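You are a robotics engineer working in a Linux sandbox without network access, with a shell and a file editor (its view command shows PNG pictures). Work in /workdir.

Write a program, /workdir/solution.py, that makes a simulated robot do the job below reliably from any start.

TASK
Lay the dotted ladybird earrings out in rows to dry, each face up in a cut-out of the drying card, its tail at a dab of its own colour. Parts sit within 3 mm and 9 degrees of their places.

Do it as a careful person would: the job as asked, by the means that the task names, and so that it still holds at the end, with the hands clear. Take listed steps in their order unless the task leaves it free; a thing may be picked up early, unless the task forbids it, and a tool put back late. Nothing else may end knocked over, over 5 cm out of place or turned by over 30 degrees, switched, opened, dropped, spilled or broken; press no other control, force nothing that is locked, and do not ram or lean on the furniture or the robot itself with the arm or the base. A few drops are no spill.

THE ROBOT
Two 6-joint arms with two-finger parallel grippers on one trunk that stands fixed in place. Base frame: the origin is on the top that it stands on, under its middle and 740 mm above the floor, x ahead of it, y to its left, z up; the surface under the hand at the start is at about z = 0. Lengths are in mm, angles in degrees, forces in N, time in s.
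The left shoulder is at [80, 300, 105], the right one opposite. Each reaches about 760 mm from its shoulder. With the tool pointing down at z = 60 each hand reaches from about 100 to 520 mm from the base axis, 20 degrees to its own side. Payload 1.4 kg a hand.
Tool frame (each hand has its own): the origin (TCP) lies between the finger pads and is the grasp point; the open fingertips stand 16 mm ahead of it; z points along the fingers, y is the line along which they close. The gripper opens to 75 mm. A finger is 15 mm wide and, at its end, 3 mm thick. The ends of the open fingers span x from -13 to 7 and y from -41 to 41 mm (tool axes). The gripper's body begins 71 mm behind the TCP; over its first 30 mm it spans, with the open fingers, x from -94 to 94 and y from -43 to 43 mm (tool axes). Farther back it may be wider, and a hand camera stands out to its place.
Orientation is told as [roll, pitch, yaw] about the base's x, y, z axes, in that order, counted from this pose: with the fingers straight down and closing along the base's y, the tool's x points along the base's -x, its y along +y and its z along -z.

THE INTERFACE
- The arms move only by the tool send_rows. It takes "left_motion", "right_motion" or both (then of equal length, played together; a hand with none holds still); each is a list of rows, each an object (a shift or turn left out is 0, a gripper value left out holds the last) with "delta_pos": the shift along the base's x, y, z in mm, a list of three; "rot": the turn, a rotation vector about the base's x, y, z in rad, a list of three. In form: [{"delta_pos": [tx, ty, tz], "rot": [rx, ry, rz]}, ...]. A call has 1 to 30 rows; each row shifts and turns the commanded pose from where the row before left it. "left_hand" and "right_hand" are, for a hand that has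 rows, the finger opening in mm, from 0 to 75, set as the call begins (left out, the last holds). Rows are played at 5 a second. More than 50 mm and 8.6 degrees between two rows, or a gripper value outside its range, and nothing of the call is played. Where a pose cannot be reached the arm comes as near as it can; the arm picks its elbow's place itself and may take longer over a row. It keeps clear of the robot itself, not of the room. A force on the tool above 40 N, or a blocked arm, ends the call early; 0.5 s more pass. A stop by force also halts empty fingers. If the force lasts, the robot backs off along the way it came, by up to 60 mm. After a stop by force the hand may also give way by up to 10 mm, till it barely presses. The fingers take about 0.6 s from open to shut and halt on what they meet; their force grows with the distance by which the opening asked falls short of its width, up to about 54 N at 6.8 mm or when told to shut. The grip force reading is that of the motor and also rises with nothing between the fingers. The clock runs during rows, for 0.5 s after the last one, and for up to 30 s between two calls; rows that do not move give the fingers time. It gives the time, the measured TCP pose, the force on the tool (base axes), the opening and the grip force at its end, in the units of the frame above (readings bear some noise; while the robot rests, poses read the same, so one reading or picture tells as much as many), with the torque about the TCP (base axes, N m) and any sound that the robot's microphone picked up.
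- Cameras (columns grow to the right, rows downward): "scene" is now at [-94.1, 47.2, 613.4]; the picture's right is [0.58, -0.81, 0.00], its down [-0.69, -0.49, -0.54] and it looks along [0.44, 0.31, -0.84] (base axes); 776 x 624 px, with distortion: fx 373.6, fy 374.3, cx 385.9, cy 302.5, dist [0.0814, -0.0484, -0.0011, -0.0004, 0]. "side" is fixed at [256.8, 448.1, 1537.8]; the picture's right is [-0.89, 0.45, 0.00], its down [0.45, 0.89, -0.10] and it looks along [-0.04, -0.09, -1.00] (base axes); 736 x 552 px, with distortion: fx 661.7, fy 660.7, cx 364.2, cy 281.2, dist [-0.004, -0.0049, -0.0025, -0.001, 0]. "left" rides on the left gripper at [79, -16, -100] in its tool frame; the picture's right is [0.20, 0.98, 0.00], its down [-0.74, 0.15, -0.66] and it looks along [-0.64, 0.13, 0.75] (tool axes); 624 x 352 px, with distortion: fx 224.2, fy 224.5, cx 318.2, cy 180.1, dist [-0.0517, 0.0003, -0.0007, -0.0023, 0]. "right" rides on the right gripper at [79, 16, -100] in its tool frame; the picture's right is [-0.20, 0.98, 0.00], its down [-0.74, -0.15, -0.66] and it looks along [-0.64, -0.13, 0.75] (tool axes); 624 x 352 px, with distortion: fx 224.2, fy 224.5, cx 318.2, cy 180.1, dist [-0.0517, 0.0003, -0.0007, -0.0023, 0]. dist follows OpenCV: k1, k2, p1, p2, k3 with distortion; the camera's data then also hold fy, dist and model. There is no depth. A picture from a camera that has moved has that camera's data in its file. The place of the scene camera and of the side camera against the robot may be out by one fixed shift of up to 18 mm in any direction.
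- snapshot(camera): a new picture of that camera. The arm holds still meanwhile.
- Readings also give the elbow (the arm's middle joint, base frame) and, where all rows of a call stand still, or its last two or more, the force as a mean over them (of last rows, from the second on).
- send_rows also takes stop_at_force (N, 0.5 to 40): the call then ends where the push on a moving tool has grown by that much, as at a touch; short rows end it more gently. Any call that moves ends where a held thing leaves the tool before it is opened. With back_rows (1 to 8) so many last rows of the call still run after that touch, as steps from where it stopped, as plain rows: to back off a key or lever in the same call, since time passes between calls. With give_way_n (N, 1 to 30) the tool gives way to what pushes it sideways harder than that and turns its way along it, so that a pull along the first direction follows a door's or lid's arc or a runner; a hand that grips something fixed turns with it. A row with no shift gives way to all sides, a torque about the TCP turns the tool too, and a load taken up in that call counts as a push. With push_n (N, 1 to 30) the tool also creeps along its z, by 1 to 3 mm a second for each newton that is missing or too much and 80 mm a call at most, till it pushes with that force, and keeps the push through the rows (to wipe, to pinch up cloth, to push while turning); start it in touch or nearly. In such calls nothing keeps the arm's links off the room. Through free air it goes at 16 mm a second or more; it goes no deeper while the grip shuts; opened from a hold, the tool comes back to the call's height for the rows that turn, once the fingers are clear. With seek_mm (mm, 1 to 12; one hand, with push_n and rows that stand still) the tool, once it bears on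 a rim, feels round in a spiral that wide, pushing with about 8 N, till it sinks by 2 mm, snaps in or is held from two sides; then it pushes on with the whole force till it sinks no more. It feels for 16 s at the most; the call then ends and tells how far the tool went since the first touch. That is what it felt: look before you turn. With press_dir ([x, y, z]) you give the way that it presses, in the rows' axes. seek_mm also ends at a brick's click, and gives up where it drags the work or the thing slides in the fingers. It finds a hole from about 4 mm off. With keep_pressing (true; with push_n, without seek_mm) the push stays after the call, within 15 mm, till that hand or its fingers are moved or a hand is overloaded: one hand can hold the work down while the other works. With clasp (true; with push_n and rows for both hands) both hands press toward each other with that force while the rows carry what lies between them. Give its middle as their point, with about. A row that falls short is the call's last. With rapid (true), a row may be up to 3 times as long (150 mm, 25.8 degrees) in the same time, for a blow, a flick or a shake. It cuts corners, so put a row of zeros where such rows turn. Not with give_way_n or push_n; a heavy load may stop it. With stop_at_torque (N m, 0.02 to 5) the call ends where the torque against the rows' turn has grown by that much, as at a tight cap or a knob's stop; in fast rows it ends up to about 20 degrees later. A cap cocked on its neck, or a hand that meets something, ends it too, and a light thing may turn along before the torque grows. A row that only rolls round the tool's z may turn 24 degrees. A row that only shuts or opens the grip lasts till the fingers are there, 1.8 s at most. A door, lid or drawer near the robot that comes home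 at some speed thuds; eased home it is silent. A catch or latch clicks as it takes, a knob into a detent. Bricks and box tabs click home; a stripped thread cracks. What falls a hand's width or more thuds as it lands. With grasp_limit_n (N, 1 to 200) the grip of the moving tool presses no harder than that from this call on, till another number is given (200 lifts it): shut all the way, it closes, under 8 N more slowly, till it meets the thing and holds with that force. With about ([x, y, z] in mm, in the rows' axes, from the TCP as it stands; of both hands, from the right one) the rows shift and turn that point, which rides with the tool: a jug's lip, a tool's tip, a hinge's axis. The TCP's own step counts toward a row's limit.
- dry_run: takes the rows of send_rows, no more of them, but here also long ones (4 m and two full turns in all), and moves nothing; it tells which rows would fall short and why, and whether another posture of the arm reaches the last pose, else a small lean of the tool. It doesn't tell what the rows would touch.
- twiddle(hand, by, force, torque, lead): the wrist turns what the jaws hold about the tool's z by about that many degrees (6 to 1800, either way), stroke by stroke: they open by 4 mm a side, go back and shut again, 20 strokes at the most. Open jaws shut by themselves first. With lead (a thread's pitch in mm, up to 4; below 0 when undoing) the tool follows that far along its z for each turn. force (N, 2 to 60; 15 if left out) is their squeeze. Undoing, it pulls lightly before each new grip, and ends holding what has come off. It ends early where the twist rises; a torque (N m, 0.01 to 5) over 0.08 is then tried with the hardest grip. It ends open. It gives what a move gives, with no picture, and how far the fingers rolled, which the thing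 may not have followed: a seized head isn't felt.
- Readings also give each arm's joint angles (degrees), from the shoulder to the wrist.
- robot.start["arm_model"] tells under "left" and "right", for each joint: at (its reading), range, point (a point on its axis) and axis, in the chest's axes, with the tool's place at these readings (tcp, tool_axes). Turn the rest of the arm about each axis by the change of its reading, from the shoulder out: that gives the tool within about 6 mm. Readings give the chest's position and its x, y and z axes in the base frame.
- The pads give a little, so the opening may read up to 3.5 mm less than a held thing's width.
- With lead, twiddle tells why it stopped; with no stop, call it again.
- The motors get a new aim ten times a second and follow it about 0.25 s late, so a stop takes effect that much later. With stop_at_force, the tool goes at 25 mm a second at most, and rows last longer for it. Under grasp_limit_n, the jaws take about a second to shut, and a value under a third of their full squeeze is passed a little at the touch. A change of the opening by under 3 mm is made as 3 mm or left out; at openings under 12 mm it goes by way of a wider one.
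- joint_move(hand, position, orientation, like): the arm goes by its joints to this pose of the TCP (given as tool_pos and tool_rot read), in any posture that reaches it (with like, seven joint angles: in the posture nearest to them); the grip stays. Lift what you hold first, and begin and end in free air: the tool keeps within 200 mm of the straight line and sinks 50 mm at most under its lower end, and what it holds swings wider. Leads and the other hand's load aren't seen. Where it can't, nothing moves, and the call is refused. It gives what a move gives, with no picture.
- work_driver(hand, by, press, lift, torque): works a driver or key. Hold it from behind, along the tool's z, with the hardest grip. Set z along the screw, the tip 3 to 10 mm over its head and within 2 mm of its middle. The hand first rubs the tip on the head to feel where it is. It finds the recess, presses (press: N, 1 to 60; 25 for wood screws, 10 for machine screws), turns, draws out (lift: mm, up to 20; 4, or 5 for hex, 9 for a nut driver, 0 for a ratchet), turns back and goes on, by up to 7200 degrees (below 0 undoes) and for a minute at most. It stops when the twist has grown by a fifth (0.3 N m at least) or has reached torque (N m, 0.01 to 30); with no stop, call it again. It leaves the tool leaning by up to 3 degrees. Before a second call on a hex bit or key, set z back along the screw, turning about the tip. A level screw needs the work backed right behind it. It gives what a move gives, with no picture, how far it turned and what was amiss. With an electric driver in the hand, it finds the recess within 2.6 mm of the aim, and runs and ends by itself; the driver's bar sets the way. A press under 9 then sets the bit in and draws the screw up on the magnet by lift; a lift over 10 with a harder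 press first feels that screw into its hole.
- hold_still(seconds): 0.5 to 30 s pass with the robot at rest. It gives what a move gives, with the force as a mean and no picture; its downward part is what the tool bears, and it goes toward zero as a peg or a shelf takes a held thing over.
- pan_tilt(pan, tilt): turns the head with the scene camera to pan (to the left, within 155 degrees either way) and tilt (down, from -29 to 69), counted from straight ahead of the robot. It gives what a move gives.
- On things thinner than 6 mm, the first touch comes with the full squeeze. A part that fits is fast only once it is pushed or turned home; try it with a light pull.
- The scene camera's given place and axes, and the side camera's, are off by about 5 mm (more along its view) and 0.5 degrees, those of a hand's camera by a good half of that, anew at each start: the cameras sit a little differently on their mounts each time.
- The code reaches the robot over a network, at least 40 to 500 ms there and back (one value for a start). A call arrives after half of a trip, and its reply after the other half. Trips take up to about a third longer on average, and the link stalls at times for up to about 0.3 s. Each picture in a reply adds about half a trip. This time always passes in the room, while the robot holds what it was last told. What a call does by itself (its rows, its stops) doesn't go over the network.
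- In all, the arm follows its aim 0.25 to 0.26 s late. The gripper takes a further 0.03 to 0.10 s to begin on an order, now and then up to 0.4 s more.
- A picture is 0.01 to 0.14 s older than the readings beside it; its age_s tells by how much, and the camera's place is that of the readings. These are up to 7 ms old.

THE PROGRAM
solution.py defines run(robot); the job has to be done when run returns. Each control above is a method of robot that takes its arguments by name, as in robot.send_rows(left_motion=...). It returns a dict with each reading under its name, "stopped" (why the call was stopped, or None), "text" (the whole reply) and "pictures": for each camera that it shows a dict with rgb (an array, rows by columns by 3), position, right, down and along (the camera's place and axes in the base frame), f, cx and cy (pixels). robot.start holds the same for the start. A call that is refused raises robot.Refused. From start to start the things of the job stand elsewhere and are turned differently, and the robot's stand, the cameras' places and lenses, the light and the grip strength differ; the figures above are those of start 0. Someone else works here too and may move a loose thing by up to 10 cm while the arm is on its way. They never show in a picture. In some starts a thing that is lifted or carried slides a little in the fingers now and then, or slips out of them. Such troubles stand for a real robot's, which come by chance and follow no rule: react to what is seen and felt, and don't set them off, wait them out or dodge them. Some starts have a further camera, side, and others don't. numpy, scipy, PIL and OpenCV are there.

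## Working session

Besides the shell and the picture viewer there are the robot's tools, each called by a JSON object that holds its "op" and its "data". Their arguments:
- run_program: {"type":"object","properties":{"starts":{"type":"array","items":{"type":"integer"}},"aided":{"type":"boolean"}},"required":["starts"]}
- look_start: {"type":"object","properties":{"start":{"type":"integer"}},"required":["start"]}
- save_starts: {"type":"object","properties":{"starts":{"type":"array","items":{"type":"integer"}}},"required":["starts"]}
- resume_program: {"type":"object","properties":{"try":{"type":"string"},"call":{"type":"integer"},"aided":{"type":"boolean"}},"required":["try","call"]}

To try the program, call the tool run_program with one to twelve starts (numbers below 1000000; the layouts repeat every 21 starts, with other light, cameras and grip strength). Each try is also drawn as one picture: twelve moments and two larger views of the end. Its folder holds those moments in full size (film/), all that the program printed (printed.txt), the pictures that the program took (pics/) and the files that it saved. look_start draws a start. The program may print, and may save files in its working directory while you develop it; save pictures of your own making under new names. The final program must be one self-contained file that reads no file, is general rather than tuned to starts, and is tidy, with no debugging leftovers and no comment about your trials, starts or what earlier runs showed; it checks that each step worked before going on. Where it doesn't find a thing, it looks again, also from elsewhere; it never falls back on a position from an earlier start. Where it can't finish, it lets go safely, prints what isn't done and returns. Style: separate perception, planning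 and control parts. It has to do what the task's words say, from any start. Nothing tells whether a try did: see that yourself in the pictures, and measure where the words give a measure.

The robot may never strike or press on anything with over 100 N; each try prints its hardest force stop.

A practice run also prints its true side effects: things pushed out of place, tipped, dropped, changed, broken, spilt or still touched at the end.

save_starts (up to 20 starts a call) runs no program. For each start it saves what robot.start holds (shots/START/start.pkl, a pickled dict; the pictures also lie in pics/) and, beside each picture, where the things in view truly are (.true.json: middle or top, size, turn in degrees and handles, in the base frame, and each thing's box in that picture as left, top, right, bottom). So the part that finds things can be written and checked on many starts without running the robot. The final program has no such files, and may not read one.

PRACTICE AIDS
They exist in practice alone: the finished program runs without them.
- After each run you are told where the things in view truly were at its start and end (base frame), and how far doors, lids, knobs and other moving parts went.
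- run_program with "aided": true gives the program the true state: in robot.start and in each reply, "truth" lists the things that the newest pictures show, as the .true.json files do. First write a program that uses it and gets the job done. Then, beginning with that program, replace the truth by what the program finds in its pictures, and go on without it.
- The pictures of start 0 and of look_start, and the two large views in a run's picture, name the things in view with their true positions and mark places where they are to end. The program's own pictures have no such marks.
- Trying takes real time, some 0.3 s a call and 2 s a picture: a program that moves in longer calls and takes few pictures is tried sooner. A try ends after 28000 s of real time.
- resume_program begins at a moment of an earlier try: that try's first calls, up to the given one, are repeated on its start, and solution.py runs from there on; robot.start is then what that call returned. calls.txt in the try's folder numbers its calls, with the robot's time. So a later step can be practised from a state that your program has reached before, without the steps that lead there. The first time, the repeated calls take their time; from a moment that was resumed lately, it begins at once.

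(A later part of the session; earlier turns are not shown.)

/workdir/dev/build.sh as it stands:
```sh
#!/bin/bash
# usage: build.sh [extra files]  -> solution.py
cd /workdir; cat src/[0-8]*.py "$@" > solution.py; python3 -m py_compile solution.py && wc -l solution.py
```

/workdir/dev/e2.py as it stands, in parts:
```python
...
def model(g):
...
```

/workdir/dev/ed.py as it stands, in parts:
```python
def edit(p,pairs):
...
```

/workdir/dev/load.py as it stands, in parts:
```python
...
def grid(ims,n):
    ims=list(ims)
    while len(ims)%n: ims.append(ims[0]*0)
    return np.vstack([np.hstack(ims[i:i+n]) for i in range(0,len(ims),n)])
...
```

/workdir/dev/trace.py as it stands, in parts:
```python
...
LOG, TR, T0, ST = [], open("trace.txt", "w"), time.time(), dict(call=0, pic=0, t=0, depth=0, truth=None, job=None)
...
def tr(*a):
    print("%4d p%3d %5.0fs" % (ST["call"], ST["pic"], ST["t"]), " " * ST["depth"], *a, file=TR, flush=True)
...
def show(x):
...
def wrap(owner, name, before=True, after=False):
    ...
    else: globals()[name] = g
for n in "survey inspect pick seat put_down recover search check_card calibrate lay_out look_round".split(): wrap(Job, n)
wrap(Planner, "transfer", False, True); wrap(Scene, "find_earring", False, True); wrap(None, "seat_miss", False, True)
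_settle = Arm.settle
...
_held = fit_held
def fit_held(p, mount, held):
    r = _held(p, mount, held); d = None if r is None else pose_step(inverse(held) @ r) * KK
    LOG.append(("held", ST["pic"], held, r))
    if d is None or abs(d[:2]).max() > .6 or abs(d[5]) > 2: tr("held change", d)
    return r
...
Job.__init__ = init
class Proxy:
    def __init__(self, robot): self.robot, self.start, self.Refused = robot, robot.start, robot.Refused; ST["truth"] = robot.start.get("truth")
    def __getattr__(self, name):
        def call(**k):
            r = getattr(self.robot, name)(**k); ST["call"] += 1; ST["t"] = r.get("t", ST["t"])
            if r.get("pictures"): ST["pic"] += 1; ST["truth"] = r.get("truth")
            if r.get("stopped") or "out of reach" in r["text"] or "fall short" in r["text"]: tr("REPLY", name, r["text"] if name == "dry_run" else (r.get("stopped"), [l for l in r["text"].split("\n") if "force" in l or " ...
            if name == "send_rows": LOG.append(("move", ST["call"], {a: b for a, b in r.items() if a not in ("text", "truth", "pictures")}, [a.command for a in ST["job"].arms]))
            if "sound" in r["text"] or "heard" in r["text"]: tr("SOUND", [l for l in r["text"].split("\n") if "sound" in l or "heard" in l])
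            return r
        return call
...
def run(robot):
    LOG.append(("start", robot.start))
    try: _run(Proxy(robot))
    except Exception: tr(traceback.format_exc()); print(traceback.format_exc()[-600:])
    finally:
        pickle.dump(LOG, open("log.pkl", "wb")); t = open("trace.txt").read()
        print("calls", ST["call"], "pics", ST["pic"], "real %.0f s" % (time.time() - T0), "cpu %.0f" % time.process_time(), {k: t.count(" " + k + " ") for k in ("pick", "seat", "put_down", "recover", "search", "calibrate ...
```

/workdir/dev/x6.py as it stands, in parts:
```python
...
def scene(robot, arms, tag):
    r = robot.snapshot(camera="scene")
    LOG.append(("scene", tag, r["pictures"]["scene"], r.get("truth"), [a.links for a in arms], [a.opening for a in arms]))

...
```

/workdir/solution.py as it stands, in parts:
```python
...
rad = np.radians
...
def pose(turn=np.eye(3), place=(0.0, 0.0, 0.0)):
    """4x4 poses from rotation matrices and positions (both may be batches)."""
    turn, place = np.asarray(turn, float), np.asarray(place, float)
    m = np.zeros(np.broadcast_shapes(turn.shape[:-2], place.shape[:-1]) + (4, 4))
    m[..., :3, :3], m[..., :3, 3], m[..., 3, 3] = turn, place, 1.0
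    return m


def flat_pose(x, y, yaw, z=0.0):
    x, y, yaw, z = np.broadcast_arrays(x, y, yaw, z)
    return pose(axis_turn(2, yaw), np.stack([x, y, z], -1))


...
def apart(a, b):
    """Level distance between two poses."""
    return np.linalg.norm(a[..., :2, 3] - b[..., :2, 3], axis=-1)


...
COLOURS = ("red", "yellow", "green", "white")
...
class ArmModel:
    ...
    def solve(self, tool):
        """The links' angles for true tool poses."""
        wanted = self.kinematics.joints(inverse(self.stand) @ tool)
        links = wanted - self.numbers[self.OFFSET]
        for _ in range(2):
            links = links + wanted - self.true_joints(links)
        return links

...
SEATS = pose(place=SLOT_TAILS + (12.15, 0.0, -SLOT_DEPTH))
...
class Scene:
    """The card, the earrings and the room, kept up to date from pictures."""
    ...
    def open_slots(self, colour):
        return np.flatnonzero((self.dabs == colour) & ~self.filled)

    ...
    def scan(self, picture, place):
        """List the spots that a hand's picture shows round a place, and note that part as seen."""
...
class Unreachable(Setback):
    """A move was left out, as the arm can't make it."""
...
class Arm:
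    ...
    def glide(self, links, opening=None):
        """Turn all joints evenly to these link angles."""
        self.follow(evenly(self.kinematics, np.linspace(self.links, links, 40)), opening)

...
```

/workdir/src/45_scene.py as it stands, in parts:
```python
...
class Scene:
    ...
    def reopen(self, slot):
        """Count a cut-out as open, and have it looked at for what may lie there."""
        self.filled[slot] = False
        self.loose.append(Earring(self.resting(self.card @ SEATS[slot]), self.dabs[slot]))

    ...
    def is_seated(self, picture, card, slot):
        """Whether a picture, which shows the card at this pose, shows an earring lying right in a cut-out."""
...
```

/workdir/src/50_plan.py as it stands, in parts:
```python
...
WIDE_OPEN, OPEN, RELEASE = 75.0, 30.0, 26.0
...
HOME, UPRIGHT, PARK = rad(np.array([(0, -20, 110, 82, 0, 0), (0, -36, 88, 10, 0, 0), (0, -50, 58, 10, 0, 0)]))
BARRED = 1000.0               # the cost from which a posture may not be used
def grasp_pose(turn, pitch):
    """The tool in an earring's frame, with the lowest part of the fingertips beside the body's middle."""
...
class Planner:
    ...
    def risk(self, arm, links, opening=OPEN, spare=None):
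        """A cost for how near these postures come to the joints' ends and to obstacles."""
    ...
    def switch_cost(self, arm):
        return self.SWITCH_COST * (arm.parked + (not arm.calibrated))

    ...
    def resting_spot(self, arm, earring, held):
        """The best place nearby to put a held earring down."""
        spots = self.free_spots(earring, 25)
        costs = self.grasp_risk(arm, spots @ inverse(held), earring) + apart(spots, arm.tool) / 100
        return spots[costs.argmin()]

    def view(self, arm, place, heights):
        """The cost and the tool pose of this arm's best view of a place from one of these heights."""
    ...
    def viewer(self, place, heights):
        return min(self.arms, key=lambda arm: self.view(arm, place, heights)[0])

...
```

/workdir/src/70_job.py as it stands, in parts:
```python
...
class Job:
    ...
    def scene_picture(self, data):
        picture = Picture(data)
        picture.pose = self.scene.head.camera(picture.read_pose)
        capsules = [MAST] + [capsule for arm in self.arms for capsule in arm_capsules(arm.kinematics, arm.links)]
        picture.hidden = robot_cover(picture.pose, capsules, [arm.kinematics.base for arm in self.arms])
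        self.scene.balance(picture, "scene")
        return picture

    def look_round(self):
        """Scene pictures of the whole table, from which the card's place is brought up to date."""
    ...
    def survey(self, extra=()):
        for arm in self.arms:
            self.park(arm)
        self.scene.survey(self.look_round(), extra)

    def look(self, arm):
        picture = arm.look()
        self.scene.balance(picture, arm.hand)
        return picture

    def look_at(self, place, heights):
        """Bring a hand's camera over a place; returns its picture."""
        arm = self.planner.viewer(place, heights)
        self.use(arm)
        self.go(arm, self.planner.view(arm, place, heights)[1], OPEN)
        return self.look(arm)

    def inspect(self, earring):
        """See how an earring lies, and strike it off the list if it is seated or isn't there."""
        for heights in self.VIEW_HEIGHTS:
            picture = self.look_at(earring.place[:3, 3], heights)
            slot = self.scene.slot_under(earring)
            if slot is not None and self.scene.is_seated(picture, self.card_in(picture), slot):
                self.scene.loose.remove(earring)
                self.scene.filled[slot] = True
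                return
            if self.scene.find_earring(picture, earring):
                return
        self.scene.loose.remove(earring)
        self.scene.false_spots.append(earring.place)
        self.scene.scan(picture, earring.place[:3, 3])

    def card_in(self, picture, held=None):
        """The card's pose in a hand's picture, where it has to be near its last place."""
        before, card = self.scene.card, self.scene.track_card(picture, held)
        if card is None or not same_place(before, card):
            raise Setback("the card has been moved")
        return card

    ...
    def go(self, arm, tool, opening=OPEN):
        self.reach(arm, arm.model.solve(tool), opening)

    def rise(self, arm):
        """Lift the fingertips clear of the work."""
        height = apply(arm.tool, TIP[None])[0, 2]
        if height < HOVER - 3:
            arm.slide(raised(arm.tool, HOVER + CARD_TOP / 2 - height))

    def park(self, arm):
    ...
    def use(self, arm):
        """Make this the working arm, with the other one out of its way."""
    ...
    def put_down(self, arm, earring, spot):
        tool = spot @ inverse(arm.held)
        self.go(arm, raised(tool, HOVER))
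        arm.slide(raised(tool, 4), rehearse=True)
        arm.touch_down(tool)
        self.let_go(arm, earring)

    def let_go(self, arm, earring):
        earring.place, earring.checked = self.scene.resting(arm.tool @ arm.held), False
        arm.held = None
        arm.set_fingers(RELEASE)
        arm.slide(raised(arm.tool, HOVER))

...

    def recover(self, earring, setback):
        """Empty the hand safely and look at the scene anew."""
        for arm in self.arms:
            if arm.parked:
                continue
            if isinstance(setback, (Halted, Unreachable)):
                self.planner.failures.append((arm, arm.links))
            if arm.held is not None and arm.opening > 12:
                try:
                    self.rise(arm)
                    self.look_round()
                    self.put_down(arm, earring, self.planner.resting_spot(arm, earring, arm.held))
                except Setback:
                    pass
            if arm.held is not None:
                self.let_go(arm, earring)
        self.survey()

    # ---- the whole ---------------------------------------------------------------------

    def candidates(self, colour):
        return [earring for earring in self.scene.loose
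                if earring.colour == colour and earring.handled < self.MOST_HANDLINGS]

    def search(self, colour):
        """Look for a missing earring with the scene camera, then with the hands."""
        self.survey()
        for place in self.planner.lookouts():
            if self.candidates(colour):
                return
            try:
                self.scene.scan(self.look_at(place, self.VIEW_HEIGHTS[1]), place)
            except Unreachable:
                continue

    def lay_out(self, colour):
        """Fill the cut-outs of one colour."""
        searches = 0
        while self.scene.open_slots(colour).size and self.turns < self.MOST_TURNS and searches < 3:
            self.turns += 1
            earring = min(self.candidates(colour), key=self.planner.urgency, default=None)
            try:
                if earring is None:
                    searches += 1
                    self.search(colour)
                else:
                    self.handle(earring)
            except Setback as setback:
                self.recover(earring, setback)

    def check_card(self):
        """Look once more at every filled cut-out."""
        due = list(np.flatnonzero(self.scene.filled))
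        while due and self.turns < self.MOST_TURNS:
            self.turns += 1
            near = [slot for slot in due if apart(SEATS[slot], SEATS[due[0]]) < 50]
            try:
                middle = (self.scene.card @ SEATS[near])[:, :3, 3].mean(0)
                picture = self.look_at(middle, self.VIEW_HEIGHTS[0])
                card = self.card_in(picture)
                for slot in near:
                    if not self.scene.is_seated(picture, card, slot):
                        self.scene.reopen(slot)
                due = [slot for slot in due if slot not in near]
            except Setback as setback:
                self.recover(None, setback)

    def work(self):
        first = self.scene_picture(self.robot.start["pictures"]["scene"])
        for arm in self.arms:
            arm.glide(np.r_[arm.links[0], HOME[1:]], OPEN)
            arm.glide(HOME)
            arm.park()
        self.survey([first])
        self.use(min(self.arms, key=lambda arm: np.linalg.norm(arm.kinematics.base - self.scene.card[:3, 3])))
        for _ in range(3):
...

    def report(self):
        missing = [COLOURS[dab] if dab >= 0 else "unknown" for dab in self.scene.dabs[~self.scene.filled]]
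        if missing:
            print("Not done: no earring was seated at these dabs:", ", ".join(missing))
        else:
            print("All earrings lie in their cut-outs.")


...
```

```bash
cd /workdir; cat src/50*; cat dev/load.py dev/ed.py dev/v7.py
```

```text
# ======================================================================================
# Planning
# ======================================================================================

WIDE_OPEN, OPEN, RELEASE = 75.0, 30.0, 26.0
HOVER, DROP = 36.0, SLOT_DEPTH + 2.0
HOME, UPRIGHT, PARK = rad(np.array([(0, -20, 110, 82, 0, 0), (0, -36, 88, 10, 0, 0), (0, -50, 58, 10, 0, 0)]))
BARRED = 1000.0               # the cost from which a posture may not be used


def grasp_pose(turn, pitch):
    """The tool in an earring's frame, with the lowest part of the fingertips beside the body's middle."""
    turn, pitch = np.broadcast_arrays(turn, pitch)
    axes = axis_turn(2, turn) @ axis_turn(1, pitch) @ TOOL_DOWN
    along = -4.5 * np.clip(pitch / rad(15), -1, 1)
    anchor = TIP + along[..., None] * (1, 0, 0)
    height = (6.2 - np.abs(along)) * np.abs(np.sin(pitch))
    return pose(axes, height[..., None] * (0, 0, 1) - (axes @ anchor[..., None])[..., 0])


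def grasp_choices():
    """All grasps across the body, what each costs to pick with, and what more to seat with."""
    end, skew, pitch = (grid.ravel() for grid in np.meshgrid(
        (0, 180), (0, 13, -13, 26, -26, 39, -39), (0, 10, -10, 20, -20, 29, -29)))
    picking = (skew / 22) ** 2 + (pitch / 20) ** 2 + np.abs(skew * pitch) / 600
    seating = (skew / 16) ** 2 + (np.minimum(pitch, 0) / 13) ** 2 + (np.maximum(pitch, 0) / 30) ** 2
    return grasp_pose(rad(end + skew), rad(pitch)), picking, seating


GRASPS, PICK_COSTS, SEAT_COSTS = grasp_choices()
EARRING_SPHERES = np.array([(-1.5, 0, 0, 10), (2.5, 0, 0, 10), (18, 0, -3, 6), (27, 0, -3, 6)], float)


def nearness(clearance, least, ample, scale):
    """A cost that starts below the ample clearance and bars what is below the least."""
    return (np.maximum(ample - clearance, 0) / scale) ** 2 + BARRED * (clearance < least)


def evenly(kinematics, path):
    """A dense path thinned out to one posture a row, slower toward its ends."""
    tools = kinematics.tool(path)
    steps = pose_step(inverse(tools[:-1]) @ tools[1:])
    rows = np.max([np.linalg.norm(steps[:, :3], axis=1) / 34, np.linalg.norm(steps[:, 3:], axis=1) / rad(6.5),
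                   np.abs(np.diff(path, axis=0)).max(1) / rad(6.5)], 0)
    along = np.r_[0, np.cumsum(rows + 1e-6)]
    inner = np.linspace(0, along[-1], int(along[-1]) + 2)
    stops = np.r_[0.4 * inner[1], inner[1:-1], along[-1] - 0.4 * inner[1], along[-1]]
    return np.stack([np.interp(stops, along, joint) for joint in path.T], -1)


@dataclass
class Transfer:
    """One pick and one put: into a cut-out, or onto the table for a better grasp."""
    arm: object
    grasp: np.ndarray
    cost: float
    slot: int = None
    spot: np.ndarray = None


class Planner:
    """Chooses postures and paths that keep clear of the robot, the room and the work."""

    RELAY_COST, SWITCH_COST = 4.0, 3.0
    VIA_LEAST = np.r_[-np.pi, 130, HOVER + CARD_TOP, rad([135, -35, -110])]
    VIA_MOST = np.r_[np.pi, 470, 220, rad([215, 35, 110])]
    VIA_SPREAD = np.r_[rad(14), 60, 35, rad([14, 12, 35])]

    def __init__(self, scene, arms):
        self.scene, self.arms = scene, arms
        self.rng = np.random.default_rng(0)
        self.failures = []                    # (arm, links) of postures at which something went wrong

    @staticmethod
    def bulk(arm, joints, opening):
        """Centres and radii of the spheres that fill hand, wrist and forearm, in that order."""
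        _, fore, wrist, tool = arm.kinematics.frames(joints)
        parts = ((tool, hand_spheres(opening, arm.model.mount[:3, 3])), (wrist, WRIST_SPHERES), (fore, FORE_SPHERES))
        return (np.concatenate([apply(frame, spheres[:, :3]) for frame, spheres in parts], -2),
                np.concatenate([spheres[:, 3] for _, spheres in parts]))

    def robot_clearance(self, arm, links, opening):
        """How near the arm comes to itself, the stands, the mast and the other, parked arm."""
        centres, radii = self.bulk(arm, links, opening)
        upper, fore, _, _ = arm.kinematics.frames(links)
        shoulder, elbow = upper[:, None, :3, 3], fore[:, None, :3, 3]
        hand = centres[:, :1 - len(FORE_SPHERES) - len(WRIST_SPHERES)]
        own = np.minimum(to_segment(hand, shoulder, elbow) - UPPER_RADIUS,
                         np.linalg.norm(hand - shoulder, axis=-1) - SHOULDER_RADIUS) - radii[:hand.shape[1]]
        other = next(each for each in self.arms if each is not arm).kinematics
        gaps = [to_segment(centres, a, b) - radius for a, b, radius in [MAST, *arm_capsules(other, PARK)[:4]]]
        gaps += [to_box(centres - each.kinematics.base * (1, 1, 0), PLATE_HALF) for each in self.arms]
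        gaps.append(to_box(centres - MAST_FOOT[0], MAST_FOOT[1]) - MAST_FOOT[2])
        return np.minimum(own.min(-1), (np.min(gaps, 0) - radii).min(-1))

    def work_clearance(self, centres, radii, spare):
        """How near the hand comes to the card, the earrings but the spare one, and the table."""
        bottoms = centres[..., 2] - radii
        clearance = bottoms[:, FINGERTIP_SPHERES:].min(-1) - 4
        poses, spheres = np.nonzero(bottoms < 26)
        points = centres[poses, spheres]
        gaps = to_box(apply(inverse(self.scene.card), points) + (0, 0, 20), np.r_[CARD_HALF, 20])
        gaps[(spheres < FINGERTIP_SPHERES) & (gaps > -2.5 + radii[spheres]) & (points[:, 2] > CARD_TOP)] = np.inf
        lumps = apply(self.scene.others(spare), EARRING_SPHERES[:, :3])
        for lump, radius in zip(np.moveaxis(lumps, 1, 0), EARRING_SPHERES[:, 3]):
            gaps = np.minimum(gaps, cdist(points, lump).min(-1, initial=np.inf) - radius)
        np.minimum.at(clearance, poses, gaps - radii[spheres])
        return clearance

    def risk(self, arm, links, opening=OPEN, spare=None):
        """A cost for how near these postures come to the joints' ends and to obstacles."""
        slack = arm.kinematics.slack(links)
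        risks, usable = np.full(slack.shape, np.inf), slack > rad(1.5)
        links = links[usable]
        centres, radii = self.bulk(arm, arm.model.true_joints(links), opening)
        centres = apply(arm.model.stand, centres)
        doubt = 0.0 if arm.calibrated else 25.0
        room = self.scene.room
        risks[usable] = (nearness(np.degrees(slack[usable]), 4, 10, 3)
                         + nearness(self.robot_clearance(arm, links, opening), -2, 22, 6)
                         + nearness((room.wall_clearance(centres) - radii).min(-1) - doubt, 2, 35, 7)
                         + nearness((room.clearance(centres) - radii).min(-1) - doubt, -25, 30, 9)
                         + nearness(self.work_clearance(centres, radii, spare), -np.inf, 5, 1.5))
        for failed_arm, failed in self.failures:
            if failed_arm is arm:
                risks[usable] += 12 * np.exp(-((links - failed) ** 2).sum(-1) / rad(14) ** 2)
        return risks

    def grasp_risk(self, arm, tools, spare):
        """The risk of coming down to these tool poses from above."""
        links = arm.model.solve(np.array([tools, raised(tools, HOVER)]))
        reach = np.linalg.norm(tools[..., :2, 3] - arm.kinematics.base[:2], axis=-1)
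        return self.risk(arm, links, OPEN, spare).max(0) + (reach / 400) ** 4

    def switch_cost(self, arm):
        return self.SWITCH_COST * (arm.parked + (not arm.calibrated))

    def transfer(self, earring):
        """The best next transfer that takes this earring toward a cut-out of its colour, or None."""
        slots = self.scene.open_slots(earring.colour)
        seats = raised(self.scene.card @ SEATS[slots], DROP)[:, None] @ GRASPS
        picks = [self.grasp_risk(arm, earring.place @ GRASPS, earring) + PICK_COSTS + self.switch_cost(arm)
                 for arm in self.arms]
        puts = [self.grasp_risk(arm, seats, earring) + SEAT_COSTS for arm in self.arms]
        options = []
        if earring.place[2, 3] == 0:
            for arm, pick, put in zip(self.arms, picks, puts):
                slot, grasp = np.unravel_index(np.argmin(pick + put), put.shape)
                options.append(Transfer(arm, GRASPS[grasp], (pick + put)[slot, grasp], slot=slots[slot]))
        relay_cost = self.RELAY_COST * (1 + earring.handled)
        if all(option.cost > np.min(picks) + np.min(puts) + relay_cost for option in options):
            options += self.relays(earring, picks, [put.min(0) + PICK_COSTS for put in puts], relay_cost)
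        return min((option for option in options if option.cost < BARRED), key=lambda o: o.cost, default=None)

    def relays(self, earring, picks, puts, relay_cost):
        """For each arm, the best way to lay the earring where it can be taken for its cut-out."""
        spots = self.free_spots(earring, 40)
        carry = (apart(spots, earring.place) + apart(spots, self.scene.card)) / 400

        def costs(arm, grasp_costs):
            best = np.argsort(grasp_costs)[:4]
            best = best[grasp_costs[best] < BARRED]
            table = np.full((len(spots), len(GRASPS)), np.inf)
            table[:, best] = self.grasp_risk(arm, spots[:, None] @ GRASPS[best], earring) + grasp_costs[best]
            return table

        onward = [costs(arm, put).min(1) for arm, put in zip(self.arms, puts)]
        options = []
        for arm, pick in zip(self.arms, picks):
            rest = np.min([cost + self.SWITCH_COST * (other is not arm) for other, cost in zip(self.arms, onward)], 0)
            total = costs(arm, pick) + (rest + carry + relay_cost)[:, None]
            if total.size:
                spot, grasp = np.unravel_index(total.argmin(), total.shape)
                options.append(Transfer(arm, GRASPS[grasp], total[spot, grasp], spot=spots[spot]))
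        return options

    def free_spots(self, earring, count):
        """Poses on roomy parts of the table, spread out from near the earring, in all turns."""
        points = np.mgrid[120:500:20, -700:700:20, 0:1].reshape(3, -1).T.astype(float)
        room = np.min([self.scene.from_card(points), self.scene.room.clearance(points) - 15,
                       self.scene.room.wall_clearance(points) - 40,
                       cdist(points, self.scene.others(earring)[:, :3, 3]).min(1, initial=np.inf) - 15]
                      + [to_box(points - arm.kinematics.base * (1, 1, 0), PLATE_HALF) for arm in self.arms], 0)
        points = points[room > min(50, np.percentile(room, 97))]
        ends = np.array([earring.place[:3, 3], self.scene.card[:3, 3]])
        chosen = []
        for point in points[np.argsort(cdist(points, ends) @ (1.0, 0.7))]:
            if len(chosen) < count and all(np.linalg.norm(point - other) > 50 for other in chosen):
                chosen.append(point)
        x, y, _ = np.array(chosen).T[..., None]
        return flat_pose(x, y, rad(np.arange(0, 360, 24))).reshape(-1, 4, 4)

    def resting_spot(self, arm, earring, held):
        """The best place nearby to put a held earring down."""
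        spots = self.free_spots(earring, 25)
        costs = self.grasp_risk(arm, spots @ inverse(held), earring) + apart(spots, arm.tool) / 100
        return spots[costs.argmin()]

    def view(self, arm, place, heights):
        """The cost and the tool pose of this arm's best view of a place from one of these heights."""
        turn, pitch, height = (grid.ravel() for grid in np.meshgrid(
            rad(np.arange(0, 360, 20)), rad([-30, -15, 0, 15, 30]), heights))
        tools = flat_pose(*place[:2], 0.0, place[2] + height) @ grasp_pose(turn, pitch)
        links = arm.model.solve(tools)
        costs = (self.risk(arm, links) + ((pitch - rad(8)) / rad(22)) ** 2 + np.abs(height - heights[0]) / 25
                 + 0.5 * np.nan_to_num(np.abs(links - (HOME if arm.parked else arm.links)).max(1))
                 + np.linalg.norm(place[:2] - arm.kinematics.base[:2]) / 100 + self.switch_cost(arm))
        return costs.min(), tools[costs.argmin()]

    def viewer(self, place, heights):
        return min(self.arms, key=lambda arm: self.view(arm, place, heights)[0])

    def urgency(self, earring):
        """A rank for which earring to go on with: those already looked at, then the near ones."""
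        reach = min(np.linalg.norm(earring.place[:2, 3] - arm.kinematics.base[:2]) + 100 * self.switch_cost(arm)
                    for arm in self.arms)
        return earring.handled > 3, not earring.checked, self.scene.from_card(earring.place[:3, 3])[0] > 340, reach

    def lookouts(self):
        """Places to search with a hand's camera: first what the scene camera can't see, then the rest."""
        top, room = self.scene.room.top, self.scene.room
        points = top.points[::12, ::12].reshape(-1, 3) * (1, 1, 0)
        reach = cdist(points, [arm.kinematics.base * (1, 1, 0) for arm in self.arms]).min(1)
        from_card = self.scene.from_card(points)
        usable = room.is_table(points) & (reach > 70) & (reach < 500) & (from_card < 340)
        usable &= room.clearance(points + (0, 0, 100)) > 50
        order = np.argsort(from_card + 1000 * ~self.scene.unseen[top.cells(points)])
        places = []
        for point in points[order[usable[order]]]:
            if all(np.linalg.norm(point - other) > 130 for other in places):
                places.append(point)
        return places

    def tightest(self, arm, path, opening):
        """The index of the posture on a path that comes nearest to the robot itself."""
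        return self.robot_clearance(arm, path, opening).argmin()

    def card_views(self, arm, count):
        """Safe tool poses, as unlike as can be, from which the hand's camera sees the card well."""
        size, card = 3000, self.scene.card
        turns = axis_turn(2, self.rng.uniform(-np.pi, np.pi, size))
        leans = step_pose(np.c_[np.zeros((size, 3)), self.rng.uniform(-1, 1, (size, 2)) * rad(22), np.zeros(size)])
        places = card[:3, 3] + np.c_[self.rng.normal(0, 110, (size, 2)), self.rng.uniform(70, 125, size)]
        tools = pose(turns, places) @ leans @ pose(TOOL_DOWN)
        links = arm.model.solve(tools)
        edges = apply(inverse(tools @ arm.model.mount) @ card, EDGE_POINTS[::8])
        shown = (np.abs(edges[..., :2]) < edges[..., 2:] * (1.3, 0.72)).all(-1)
        sight = (shown * np.minimum(220 / np.linalg.norm(edges, axis=-1), 1) ** 2).mean(1)
        costs = self.risk(arm, links, WIDE_OPEN) + 12 * np.maximum(0.6 - sight, 0)
        pool = np.argsort(costs)[:max(4 * count, int((costs < 1).sum()))]
        pool = pool[costs[pool] < BARRED]
        chosen = list(pool[:1])
        while 0 < len(chosen) < count:
            chosen.append(pool[cdist(links[pool], links[chosen]).min(1).argmax()])
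        return tools[sorted(chosen, key=lambda index: links[index, 5])]

    def route(self, arm, goal, opening):
        """Link angles, one a row, along a clear way to the goal links; None if none is found."""
        kinematics = arm.kinematics
        ends = np.array([arm.links, goal])
        first, last = kinematics.stance(ends)
        end_risks = self.risk(arm, ends, opening)
        if not end_risks[1] < BARRED:
            return None
        allowed = np.interp(np.arange(1, 31), (0, 8, 22, 30), (min(end_risks[0], 2 * BARRED), 0, 0, end_risks[1]))
        allowed[:4] = min(end_risks[0], 2 * BARRED)

        def paths_by(vias, count):
            corners = np.concatenate([np.tile(first, (len(vias), 1, 1)), vias, np.tile(last, (len(vias), 1, 1))], 1)
            stances = np.linspace(corners[:, :-1], corners[:, 1:], count + 1, axis=2)[:, :, 1:]
            return kinematics.posture(stances.reshape(len(vias), -1, 6))

        def judge(vias):
            paths = paths_by(vias, 10)
            risks = self.risk(arm, paths, opening)
            excess = np.maximum(risks - allowed, 0).max(1)
            length = np.nan_to_num(np.linalg.norm(np.diff(paths, axis=1) * (2, 2, 2, 1, 1, 0.7), axis=-1)).sum(1)
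            height = (arm.held is not None) * vias[..., 2].max(1) / 20
            return excess, excess + 2 * np.minimum(risks, BARRED).mean(1) + length + height

        best = np.linspace(first, last, 4)[1:3].clip(self.VIA_LEAST, self.VIA_MOST)
        (excess,), (cost,) = judge(best[None])
        spread = self.VIA_SPREAD
        for _ in range(7):
            if excess < 1:
                break
            noise = 0.7 * (self.rng.normal(size=(70, 2, 6)) + self.rng.normal(size=(70, 1, 6)))
            vias = (best + spread * noise).clip(self.VIA_LEAST, self.VIA_MOST)
            excesses, costs = judge(vias)
            if costs.min() < cost:
                best, excess, cost = vias[costs.argmin()], excesses[costs.argmin()], costs.min()
            if cost < BARRED:
                spread = 0.7 * spread
        if not excess < 25:
            return None
        return evenly(kinematics, np.vstack([arm.links, paths_by(best[None], 40)[0]]))
import glob,pickle,json,sys,time
for f in sorted(glob.glob('/workdir/src/[0-8]*.py')): exec(compile(open(f).read(),f,'exec'))
np.set_printoptions(suppress=True,linewidth=190,precision=2)
deg=np.degrees
def start_of(s): return pickle.load(open(f'/workdir/shots/{s}/start.pkl','rb'))
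def truth_of(s):
    th={}
    for f in glob.glob(f'/workdir/shots/{s}/pics/*.true.json'):
        for t in json.load(open(f))['things']: th[(t['name'],tuple(t['centre']))]=t
    return list(th.values())
def save(im,name='a'): cv2.imwrite(f'/workdir/dev/{name}.png',np.clip(im,0,255).astype(np.uint8)[:,:,::-1])
def grid(ims,n):
    ims=list(ims)
    while len(ims)%n: ims.append(ims[0]*0)
    return np.vstack([np.hstack(ims[i:i+n]) for i in range(0,len(ims),n)])
def draw_fit(p,seen,size=200,txt='',mm=32):
    c=apply(seen,np.array([[9,0,3.]]));at=p.pixels(c)[0];r=mm*p.focal[0]/c[0,2];k=size/(2*r)
    M=np.array([[k,0,size/2-k*at[0]],[0,k,size/2-k*at[1]]]);im=np.ascontiguousarray(np.clip(cv2.warpAffine(p.rgb,M,(size,size),flags=cv2.INTER_CUBIC),0,255).astype(np.uint8))
    for P,col in((DOTS,(0,255,255)),(HOOK,(0,80,255)),(HEAD[None],(255,0,255))):
        for u in p.pixels(apply(seen,P))*k+M[:,2]:cv2.circle(im,tuple(int(v) for v in u*16),16,col,-1,cv2.LINE_AA,4)
    for i,t in enumerate(txt.split('\n')):cv2.putText(im,t,(2,11+12*i),0,.38,(255,255,0))
    return im
def log_of(run): return pickle.load(open(glob.glob(f'/workdir/runs/{run}/log.pkl')[0] if glob.glob(f'/workdir/runs/{run}/log.pkl') else glob.glob(f'/workdir/runs/{run}*/log.pkl')[0],'rb'))
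def pic_of(l):
    p=Picture.__new__(Picture);p.rgb=l[3].astype('f');p.focal,p.centre,p.dist,p.read_pose,p.pose=l[4:9];p.tool,p.mount,p.opening,p.tag=l[9],l[10],l[11],l[2];return p
class FakeRobot:
    def __init__(s,st): s.start=st
class Run:
    def __init__(s,name):
        s.dir=(glob.glob(f'/workdir/runs/{name}') or sorted(glob.glob(f'/workdir/runs/{name}*')))[0];s.log=pickle.load(open(s.dir+'/log.pkl','rb'));s.start=s.log[0][1]
        s.files=sorted((f for f in glob.glob(s.dir+'/pics/*.png') if not f.split('/')[-1].startswith('000_')),key=lambda f:int(f.split('/')[-1].split('_')[0]))
        s.info={l[1]:l[2] for l in s.log if l[0]=='pic'};s.trace=open(s.dir+'/trace.txt').read().split('\n')
    def job(s,i):
        d=s.info[i];j=Job(FakeRobot(s.start));sc=j.scene;sc.card,sc.filled,sc.votes,sc.head.numbers=d['card'],d['filled'].copy(),d['votes'].copy(),d['head'];sc.loose=[Earring(*e) for e in d['loose']]
        for a,x in zip(j.arms,d['arms']):
            a.model.adopt(x['numbers']);a.read,a.command,a.held,a.opening,a.parked,a.calibrated=[x[k] for k in 'read command held opening parked calibrated'.split()]
        return j
    def pic(s,i):
        d=s.info[i];p=Picture.__new__(Picture);f=s.files[i-1] if i else s.dir+'/pics/000_scene.png';assert d['cam'] in f.split('/')[-1],(f,d['cam'])
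        p.rgb=cv2.imread(f)[:,:,::-1].astype('f');p.focal,p.centre,p.dist,p.read_pose,p.pose,p.neutral=[d[k] for k in 'focal centre dist read_pose pose neutral'.split()];j=s.job(i);p.job=j;p.cam=d['cam'];p.truth=d['truth'];p.i=i
        if d['cam']=='scene':
            p.hidden=robot_cover(p.pose,[MAST]+[c for a in j.arms for c in arm_capsules(a.kinematics,a.links)],[a.kinematics.base for a in j.arms])
        else:
            p.arm=j.arms[d['cam']=='right'];p.hidden=hand_cover(p.arm.model.mount,p.arm.opening)
        return p
    def at(s,word): return [(int(l[6:].split()[0]),l) for l in s.trace if word in l and l[5:6]=='p']
def label(im,t):
    im=np.ascontiguousarray(np.clip(im,0,255).astype(np.uint8));cv2.putText(im,str(t),(3,14),0,.5,(255,255,0));return im
def true_card(T):
    c=[t for t in T or [] if 'card' in t['name']];return flat_pose(*c[0]['centre'][:2],rad(c[0]['yaw']+90),CARD_TOP) if c else None
def true_ears(T):
    return [(flat_pose(*t['centre'][:2],rad(t['yaw']+90),t['centre'][2]-5)@pose(place=(-11,0,0)),COLOURS.index(t['name'].split()[0]),t) for t in T or [] if 'lady' in t['name']]
def edit(p,pairs):
    p='/workdir/src/'+p;s=open(p).read()
    for a,b in pairs:
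        if isinstance(a,tuple):
            i=s.index(a[0]);j=s.index(a[1],i) if a[1] else len(s);s=s[:i]+b+s[j:]
        else:
            assert s.count(a)==1,(p,a,s.count(a));s=s.replace(a,b)
    open(p,'w').write(s)
exec(open('/workdir/dev/load.py').read())
R=Run(sys.argv[1]);save(grid([label(cv2.resize(R.pic(int(i)).rgb,(624,352)),i) for i in sys.argv[2:]],3))
```

```bash
cd /workdir; cat > dev/e20.py <<'EOF'
exec(open('/workdir/dev/ed.py').read())
edit('70_job.py',[
(('    def recover(self, earring, setback):','    # ---- the whole'),'''    def empty_hands(self, earring):
        """Put down what a hand holds, on a free part of the table if that can be reached."""
        for arm in self.arms:
            if arm.held is not None and arm.opening > 12:
                try:
                    self.rise(arm)
                    self.look_round()
                    self.put_down(arm, earring, self.planner.resting_spot(arm, earring, arm.held))
                except Setback:
                    pass
            if arm.held is not None:
                self.let_go(arm, earring)

    def attempt(self, step, *arguments, earring=None):
        """Take a step; after a setback, empty the hands and look at the scene anew."""
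        self.turns += 1
        try:
            step(*arguments)
        except Setback as setback:
            for arm in self.arms:
                if not arm.parked and isinstance(setback, (Halted, Unreachable)):
                    self.planner.failures.append((arm, arm.links))
            self.empty_hands(earring)
            self.survey()

'''),
(('    def lay_out(self, colour):','    def report(self):'),'''    def lay_out(self, colour):
        """Fill the cut-outs of one colour."""
        searches = 0
        while self.scene.open_slots(colour).size and self.turns < self.MOST_TURNS and searches < 2:
            earring = min(self.candidates(colour), key=self.planner.urgency, default=None)
            if earring is None:
                searches += 1
                self.attempt(self.search, colour)
            else:
                self.attempt(self.handle, earring, earring=earring)

    def check_slots(self, due):
        """Look at the first of these filled cut-outs and its neighbours, and strike them off."""
        near = [slot for slot in due if apart(SEATS[slot], SEATS[due[0]]) < 50]
        picture = self.look_at((self.scene.card @ SEATS[near])[:, :3, 3].mean(0), self.VIEW_HEIGHTS[0])
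        card = self.card_in(picture)
        for slot in near:
            due.remove(slot)
            if not self.scene.is_seated(picture, card, slot):
                self.scene.reopen(slot)

    def check_card(self):
        """Look once more at every filled cut-out."""
        due = list(np.flatnonzero(self.scene.filled))
        for _ in range(len(due) + 2):
            if due:
                self.attempt(self.check_slots, due)

    def work(self):
        first = self.scene_picture(self.robot.start["pictures"]["scene"])
        for arm in self.arms:
            arm.glide(np.r_[arm.links[0], HOME[1:]], OPEN)
            arm.glide(HOME)
            arm.park()
        self.survey([first])
        self.attempt(self.use, min(self.arms, key=lambda arm: apart(pose(place=arm.kinematics.base), self.scene.card)))
        for _ in range(3):
            for colour in range(len(COLOURS)):
                self.lay_out(colour)
            self.check_card()
            if self.scene.filled.all():
                break
        for arm in self.arms:
            self.park(arm)

'''),
])
edit('70_job.py',[('''                self.scene.scan(self.look_at(place, self.VIEW_HEIGHTS[1]), place)''','''                self.scene.scan(self.look_at(place, self.VIEW_HEIGHTS[1], 14), place)'''),
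(('    def look_at(self, place, heights):','    def inspect('),'''    def look_at(self, place, heights, most_risk=BARRED):
        """Bring a hand's camera over a place; returns its picture."""
        arm = self.planner.viewer(place, heights)
        if not self.planner.view(arm, place, heights)[2] < most_risk:
            raise Unreachable("there is no safe view of that place")
        self.use(arm)
        self.go(arm, self.planner.view(arm, place, heights)[1], OPEN)
        return self.look(arm)

''')])
edit('50_plan.py',[(('    def view(self, arm, place, heights):','    def viewer('),'''    def view(self, arm, place, heights):
        """The cost, the tool pose and the risk of this arm's best view of a place from one of these heights."""
        turn, pitch, height = (grid.ravel() for grid in np.meshgrid(
            rad(np.arange(0, 360, 20)), rad([-30, -15, 0, 15, 30]), heights))
        tools = flat_pose(*place[:2], 0.0, place[2] + height) @ grasp_pose(turn, pitch)
        links = arm.model.solve(tools)
        risks = self.risk(arm, links)
        costs = (risks + ((pitch - rad(8)) / rad(22)) ** 2 + np.abs(height - heights[0]) / 25
                 + 0.5 * np.nan_to_num(np.abs(links - (HOME if arm.parked else arm.links)).max(1))
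                 + np.linalg.norm(place[:2] - arm.kinematics.base[:2]) / 100 + self.switch_cost(arm))
        return costs.min(), tools[costs.argmin()], risks[costs.argmin()]

''')])
EOF
python3 dev/e20.py
python3 - <<'EOF'
p='/workdir/dev/trace.py';s=open(p).read()
s=s.replace('"survey inspect pick seat put_down recover search check_card calibrate lay_out look_round"','"survey inspect pick seat put_down empty_hands search check_card calibrate lay_out look_round"')
s=s.replace('wrap(Scene, "find_earring", False, True); wrap(None, "seat_miss", False, True)','''wrap(Scene, "is_seated", False, True)
_fe = Scene.find_earring
def fe(self, p, e):
    t = time.process_time(); r = _fe(self, p, e); tr("find_earring ->", r, show(e), "%.1fs" % (time.process_time() - t)); return r
Scene.find_earring = fe''')
s=s.replace('def fit_held(p, mount, held):\n    r = _held(p, mount, held)','def fit_held(p, mount, held, colour):\n    r = _held(p, mount, held, colour)')
s=s.replace('''            r = getattr(self.robot, name)(**k); ST["call"] += 1''','''            if ST["call"] > CAP: raise KeyboardInterrupt("cap")
            r = getattr(self.robot, name)(**k); ST["call"] += 1''')
s=s.replace('class Proxy:','CAP = 1500\nclass Proxy:').replace('except Exception: tr(traceback','except BaseException: tr(traceback').replace('"recover", "search"','"empty_hands", "search"')
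open(p,'w').write(s)
EOF
dev/build.sh dev/trace.py; python3 -c "
import solution"; rm -f trace.txt
```

```text
2076 solution.py
```

{"op": "run_program", "data": {"starts": [15,0,6,9], "aided": true}}

```text
start 15: the program ran to its end; ended at 2635 s after 1501 calls; force stops 0; side effects: none; picture: runs/017_start15/film.png
truly, at the start (base frame, mm): drying card middle [261.0, -48.0, 6.0], turned -90.0 degrees; red ladybird earring middle [395.0, -128.0, 5.0], turned -111.0 degrees; red ladybird earring middle [258.0, -254.0, 5.0], turned -127.0 degrees; yellow ladybird earring middle [340.0, 256.0, 5.0], turned -130.0 degrees; yellow ladybird earring middle [169.0, 320.0, 5.0], turned -61.0 degrees; green ladybird earring middle [293.0, 331.0, 5.0], turned 150.0 degrees; white ladybird earring middle [412.0, -201.0, 5.0], turned -8.0 degrees; white ladybird earring middle [445.0, 325.0, 5.0], turned 137.0 degrees; green ladybird earring middle [347.0, -317.0, 5.0], turned -6.0 degrees; green ladybird earring middle [141.0, 76.0, 5.0], turned -156.0 degrees; white ladybird earring middle [402.0, -337.0, 5.0], turned -106.0 degrees; white ladybird earring middle [385.0, 207.0, 5.0], turned -89.0 degrees; red ladybird earring middle [238.0, -339.0, 5.0], turned -70.0 degrees; red ladybird earring middle [345.0, -260.0, 5.0], turned -121.0 degrees; yellow ladybird earring middle [445.0, 93.0, 5.0], turned -174.0 degrees; yellow ladybird earring middle [172.0, 182.0, 5.0], turned -43.0 degrees
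truly, at the end (base frame, mm): drying card middle [261.0, -48.0, 6.0], turned -90.0 degrees; red ladybird earring middle [310.0, 78.0, 13.0], turned -91.0 degrees; red ladybird earring middle [230.0, -64.0, 13.0], turned -91.0 degrees; yellow ladybird earring middle [230.0, -137.0, 13.0], turned -90.0 degrees; yellow ladybird earring middle [310.0, 5.0, 13.0], turned -91.0 degrees; green ladybird earring middle [308.0, -67.0, 13.0], turned -91.0 degrees; green ladybird earring middle [232.0, 80.0, 13.0], turned -91.0 degrees; white ladybird earring middle [412.0, -201.0, 5.0], turned -8.0 degrees; white ladybird earring middle [445.0, 325.0, 5.0], turned 137.0 degrees; green ladybird earring middle [308.0, -102.0, 13.0], turned -91.0 degrees; green ladybird earring middle [113.0, 55.0, 5.0], turned 173.0 degrees; white ladybird earring middle [400.0, -337.0, 5.0], turned -91.0 degrees; white ladybird earring middle [222.0, 162.0, 5.0], turned -114.0 degrees; red ladybird earring middle [230.0, -101.0, 13.0], turned -91.0 degrees; red ladybird earring middle [309.0, 42.0, 13.0], turned -91.0 degrees; yellow ladybird earring middle [310.0, -30.0, 13.0], turned -91.0 degrees
ion.py", line 1675, in survey
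    self.scene.survey(self.look_round(), extra)
                      ~~~~~~~~~~~~~~~^^
  File "solution.py", line 2006, in g
    try: r = f(*a, **k)
             ~^^^^^^^^^
  File "solution.py", line 1667, in look_round
    pictures.append(self.scene_picture(self.robot.snapshot(camera="scene")["pictures"]["scene"]))
                                       ~~~~~~~~~~~~~~~~~~~^^^^^^^^^^^^^^^^
  File "solution.py", line 2061, in call
    if ST["call"] > CAP: raise KeyboardInterrupt("cap")
                         ^^^^^^^^^^^^^^^^^^^^^^^^^^^^^^
KeyboardInterrupt: cap

calls 1501 pics 421 real 2221 s cpu 295 {'pick': 52, 'seat': 27, 'put_down': 12, 'empty_hands': 18, 'search': 2, 'calibrate': 2}

start 0: the program ran to its end; ended at 2633 s after 1501 calls; force stops 0; side effects: none; picture: runs/017_start0/film.png
truly, at the start (base frame, mm): drying card middle [275.0, 360.0, 6.0], turned -90.0 degrees; red ladybird earring middle [198.0, 116.0, 5.0], turned -117.0 degrees; red ladybird earring middle [59.0, 149.0, 5.0], turned -59.0 degrees; yellow ladybird earring middle [227.0, 765.0, 5.0], turned 116.0 degrees; yellow ladybird earring middle [47.0, 627.0, 5.0], turned -42.0 degrees; green ladybird earring middle [148.0, 314.0, 5.0], turned -7.0 degrees; green ladybird earring middle [255.0, 647.0, 5.0], turned -103.0 degrees; white ladybird earring middle [406.0, 136.0, 5.0], turned -47.0 degrees; white ladybird earring middle [373.0, 674.0, 5.0], turned -73.0 degrees; green ladybird earring middle [371.0, 9.0, 5.0], turned -126.0 degrees; green ladybird earring middle [104.0, 599.0, 5.0], turned 157.0 degrees; white ladybird earring middle [341.0, 93.0, 5.0], turned -74.0 degrees; white ladybird earring middle [362.0, 627.0, 5.0], turned -87.0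 degrees; red ladybird earring middle [271.0, 111.0, 5.0], turned 107.0 degrees; red ladybird earring middle [267.0, 160.0, 5.0], turned -121.0 degrees; yellow ladybird earring middle [418.0, 525.0, 5.0], turned 12.0 degrees
truly, at the end (base frame, mm): drying card middle [275.0, 360.0, 6.0], turned -90.0 degrees; red ladybird earring middle [245.0, 342.0, 13.0], turned -90.0 degrees; red ladybird earring middle [323.0, 485.0, 13.0], turned -90.0 degrees; yellow ladybird earring middle [227.0, 765.0, 5.0], turned 116.0 degrees; yellow ladybird earring middle [245.0, 234.0, 13.0], turned -89.0 degrees; green ladybird earring middle [245.0, 486.0, 13.0], turned -91.0 degrees; green ladybird earring middle [264.0, 137.0, 5.0], turned 126.0 degrees; white ladybird earring middle [406.0, 136.0, 5.0], turned -47.0 degrees; white ladybird earring middle [373.0, 674.0, 5.0], turned -73.0 degrees; green ladybird earring middle [322.0, 342.0, 13.0], turned -90.0 degrees; green ladybird earring middle [245.0, 450.0, 13.0], turned -90.0 degrees; white ladybird earring middle [341.0, 93.0, 5.0], turned -74.0 degrees; white ladybird earring middle [362.0, 627.0, 5.0], turned -87.0 degrees; red ladybird earring middle [323.0, 450.0, 13.0], turned -90.0 degrees; red ladybird earring middle [244.0, 306.0, 13.0], turned -90.0 degrees; yellow ladybird earring middle [323.0, 378.0, 13.0], turned -90.0 degrees
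4), place)
                    ~~~~~~~~~~~~^^^^^^^^^^^^^^^^^^^^^^^^^^^^^^^^^
  File "solution.py", line 1689, in look_at
    return self.look(arm)
           ~~~~~~~~~^^^^^
  File "solution.py", line 1678, in look
    picture = arm.look()
  File "solution.py", line 1487, in look
    picture = Picture(self.robot.snapshot(camera=self.hand)["pictures"][self.hand])
                      ~~~~~~~~~~~~~~~~~~~^^^^^^^^^^^^^^^^^^
  File "solution.py", line 2061, in call
    if ST["call"] > CAP: raise KeyboardInterrupt("cap")
                         ^^^^^^^^^^^^^^^^^^^^^^^^^^^^^^
KeyboardInterrupt: cap

calls 1501 pics 423 real 2195 s cpu 288 {'pick': 47, 'seat': 24, 'put_down': 13, 'empty_hands': 31, 'search': 4, 'calibrate': 1}

start 6: the program ran to its end; ended at 3199 s after 1501 calls; force stops 0; side effects: none; picture: runs/017_start6/film.png
truly, at the start (base frame, mm): drying card middle [245.0, 2.0, 6.0], turned 12.0 degrees; red ladybird earring middle [204.0, -182.0, 5.0], turned 77.0 degrees; yellow ladybird earring middle [387.0, 355.0, 5.0], turned 13.0 degrees; yellow ladybird earring middle [338.0, 246.0, 5.0], turned -99.0 degrees; green ladybird earring middle [265.0, -217.0, 5.0], turned 149.0 degrees; green ladybird earring middle [260.0, 280.0, 5.0], turned -166.0 degrees; white ladybird earring middle [442.0, -237.0, 5.0], turned 81.0 degrees; white ladybird earring middle [455.0, 322.0, 5.0], turned -60.0 degrees; green ladybird earring middle [527.0, -301.0, 5.0], turned 60.0 degrees; green ladybird earring middle [154.0, 189.0, 5.0], turned -169.0 degrees; white ladybird earring middle [340.0, -317.0, 5.0], turned 5.0 degrees; white ladybird earring middle [352.0, 169.0, 5.0], turned 13.0 degrees; red ladybird earring middle [231.0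, -303.0, 5.0], turned 174.0 degrees; red ladybird earring middle [367.0, -197.0, 5.0], turned -87.0 degrees; yellow ladybird earring middle [438.0, 166.0, 5.0], turned -36.0 degrees; yellow ladybird earring middle [239.0, 229.0, 5.0], turned 93.0 degrees
truly, at the end (base frame, mm): drying card middle [304.0, -35.0, 6.0], turned 11.0 degrees; red ladybird earring middle [170.0, -12.0, 13.0], turned 10.0 degrees; red ladybird earring middle [203.0, -218.0, 5.0], turned -114.0 degrees; yellow ladybird earring middle [249.0, 215.0, 5.0], turned 149.0 degrees; yellow ladybird earring middle [277.0, 9.0, 13.0], turned 11.0 degrees; green ladybird earring middle [265.0, -217.0, 5.0], turned 149.0 degrees; green ladybird earring middle [260.0, 280.0, 5.0], turned -166.0 degrees; white ladybird earring middle [442.0, -237.0, 5.0], turned 81.0 degrees; white ladybird earring middle [455.0, 322.0, 5.0], turned -60.0 degrees; green ladybird earring middle [527.0, -301.0, 5.0], turned 60.0 degrees; green ladybird earring middle [154.0, 189.0, 5.0], turned -169.0 degrees; white ladybird earring middle [340.0, -317.0, 5.0], turned 5.0 degrees; white ladybird earring middle [352.0, 169.0, 5.0], turned 13.0 degrees; red ladybird earring middle [327.0, -61.0, 13.0], turned 10.0 degrees; red ladybird earring middle [205.0, -6.0, 13.0], turned 11.0 degrees; yellow ladybird earring middle [269.0, 135.0, 5.0], turned 150.0 degrees
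ion.py", line 1675, in survey
    self.scene.survey(self.look_round(), extra)
                      ~~~~~~~~~~~~~~~^^
  File "solution.py", line 2006, in g
    try: r = f(*a, **k)
             ~^^^^^^^^^
  File "solution.py", line 1667, in look_round
    pictures.append(self.scene_picture(self.robot.snapshot(camera="scene")["pictures"]["scene"]))
                                       ~~~~~~~~~~~~~~~~~~~^^^^^^^^^^^^^^^^
  File "solution.py", line 2061, in call
    if ST["call"] > CAP: raise KeyboardInterrupt("cap")
                         ^^^^^^^^^^^^^^^^^^^^^^^^^^^^^^
KeyboardInterrupt: cap

calls 1501 pics 407 real 2401 s cpu 326 {'pick': 51, 'seat': 8, 'put_down': 7, 'empty_hands': 22, 'search': 4, 'calibrate': 2}

start 9: the program ran to its end; ended at 2694 s after 1501 calls; force stops 0; side effects: none; picture: runs/017_start9/film.png
truly, at the start (base frame, mm): drying card middle [223.0, 306.0, 6.0], turned -93.0 degrees; red ladybird earring middle [167.0, 77.0, 5.0], turned -150.0 degrees; red ladybird earring middle [84.0, -10.0, 5.0], turned -105.0 degrees; yellow ladybird earring middle [319.0, 649.0, 5.0], turned -115.0 degrees; yellow ladybird earring middle [15.0, 439.0, 5.0], turned 41.0 degrees; green ladybird earring middle [59.0, 141.0, 5.0], turned 56.0 degrees; green ladybird earring middle [186.0, 609.0, 5.0], turned -164.0 degrees; white ladybird earring middle [348.0, 168.0, 5.0], turned 178.0 degrees; white ladybird earring middle [265.0, 640.0, 5.0], turned 168.0 degrees; green ladybird earring middle [457.0, -41.0, 5.0], turned -102.0 degrees; green ladybird earring middle [55.0, 511.0, 5.0], turned -2.0 degrees; white ladybird earring middle [229.0, 69.0, 5.0], turned -42.0 degrees; white ladybird earring middle [298.0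, 506.0, 5.0], turned -39.0 degrees; red ladybird earring middle [215.0, -41.0, 5.0], turned -93.0 degrees; red ladybird earring middle [336.0, 79.0, 5.0], turned -107.0 degrees; yellow ladybird earring middle [355.0, 325.0, 5.0], turned -52.0 degrees
truly, at the end (base frame, mm): drying card middle [223.0, 306.0, 6.0], turned -93.0 degrees; red ladybird earring middle [276.0, 393.0, 13.0], turned -94.0 degrees; red ladybird earring middle [191.0, 253.0, 13.0], turned -93.0 degrees; yellow ladybird earring middle [272.0, 321.0, 13.0], turned -93.0 degrees; yellow ladybird earring middle [189.0, 217.0, 13.0], turned -93.0 degrees; green ladybird earring middle [268.0, 249.0, 13.0], turned -93.0 degrees; green ladybird earring middle [271.0, 285.0, 13.0], turned -93.0 degrees; white ladybird earring middle [197.0, 360.0, 13.0], turned -93.0 degrees; white ladybird earring middle [118.0, 525.0, 5.0], turned 101.0 degrees; green ladybird earring middle [198.0, 397.0, 13.0], turned -94.0 degrees; green ladybird earring middle [200.0, 433.0, 13.0], turned -93.0 degrees; white ladybird earring middle [266.0, 213.0, 13.0], turned -93.0 degrees; white ladybird earring middle [249.0, 81.0, 5.0], turned -139.0 degrees; red ladybird earring middle [278.0, 429.0, 13.0], turned -93.0 degrees; red ladybird earring middle [193.0, 289.0, 13.0], turned -91.0 degrees; yellow ladybird earring middle [355.0, 325.0, 5.0], turned -52.0 degrees
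ion.py", line 1675, in survey
    self.scene.survey(self.look_round(), extra)
                      ~~~~~~~~~~~~~~~^^
  File "solution.py", line 2006, in g
    try: r = f(*a, **k)
             ~^^^^^^^^^
  File "solution.py", line 1667, in look_round
    pictures.append(self.scene_picture(self.robot.snapshot(camera="scene")["pictures"]["scene"]))
                                       ~~~~~~~~~~~~~~~~~~~^^^^^^^^^^^^^^^^
  File "solution.py", line 2061, in call
    if ST["call"] > CAP: raise KeyboardInterrupt("cap")
                         ^^^^^^^^^^^^^^^^^^^^^^^^^^^^^^
KeyboardInterrupt: cap

calls 1501 pics 440 real 2288 s cpu 329 {'pick': 63, 'seat': 17, 'put_down': 4, 'empty_hands': 50, 'search': 2, 'calibrate': 1}
```

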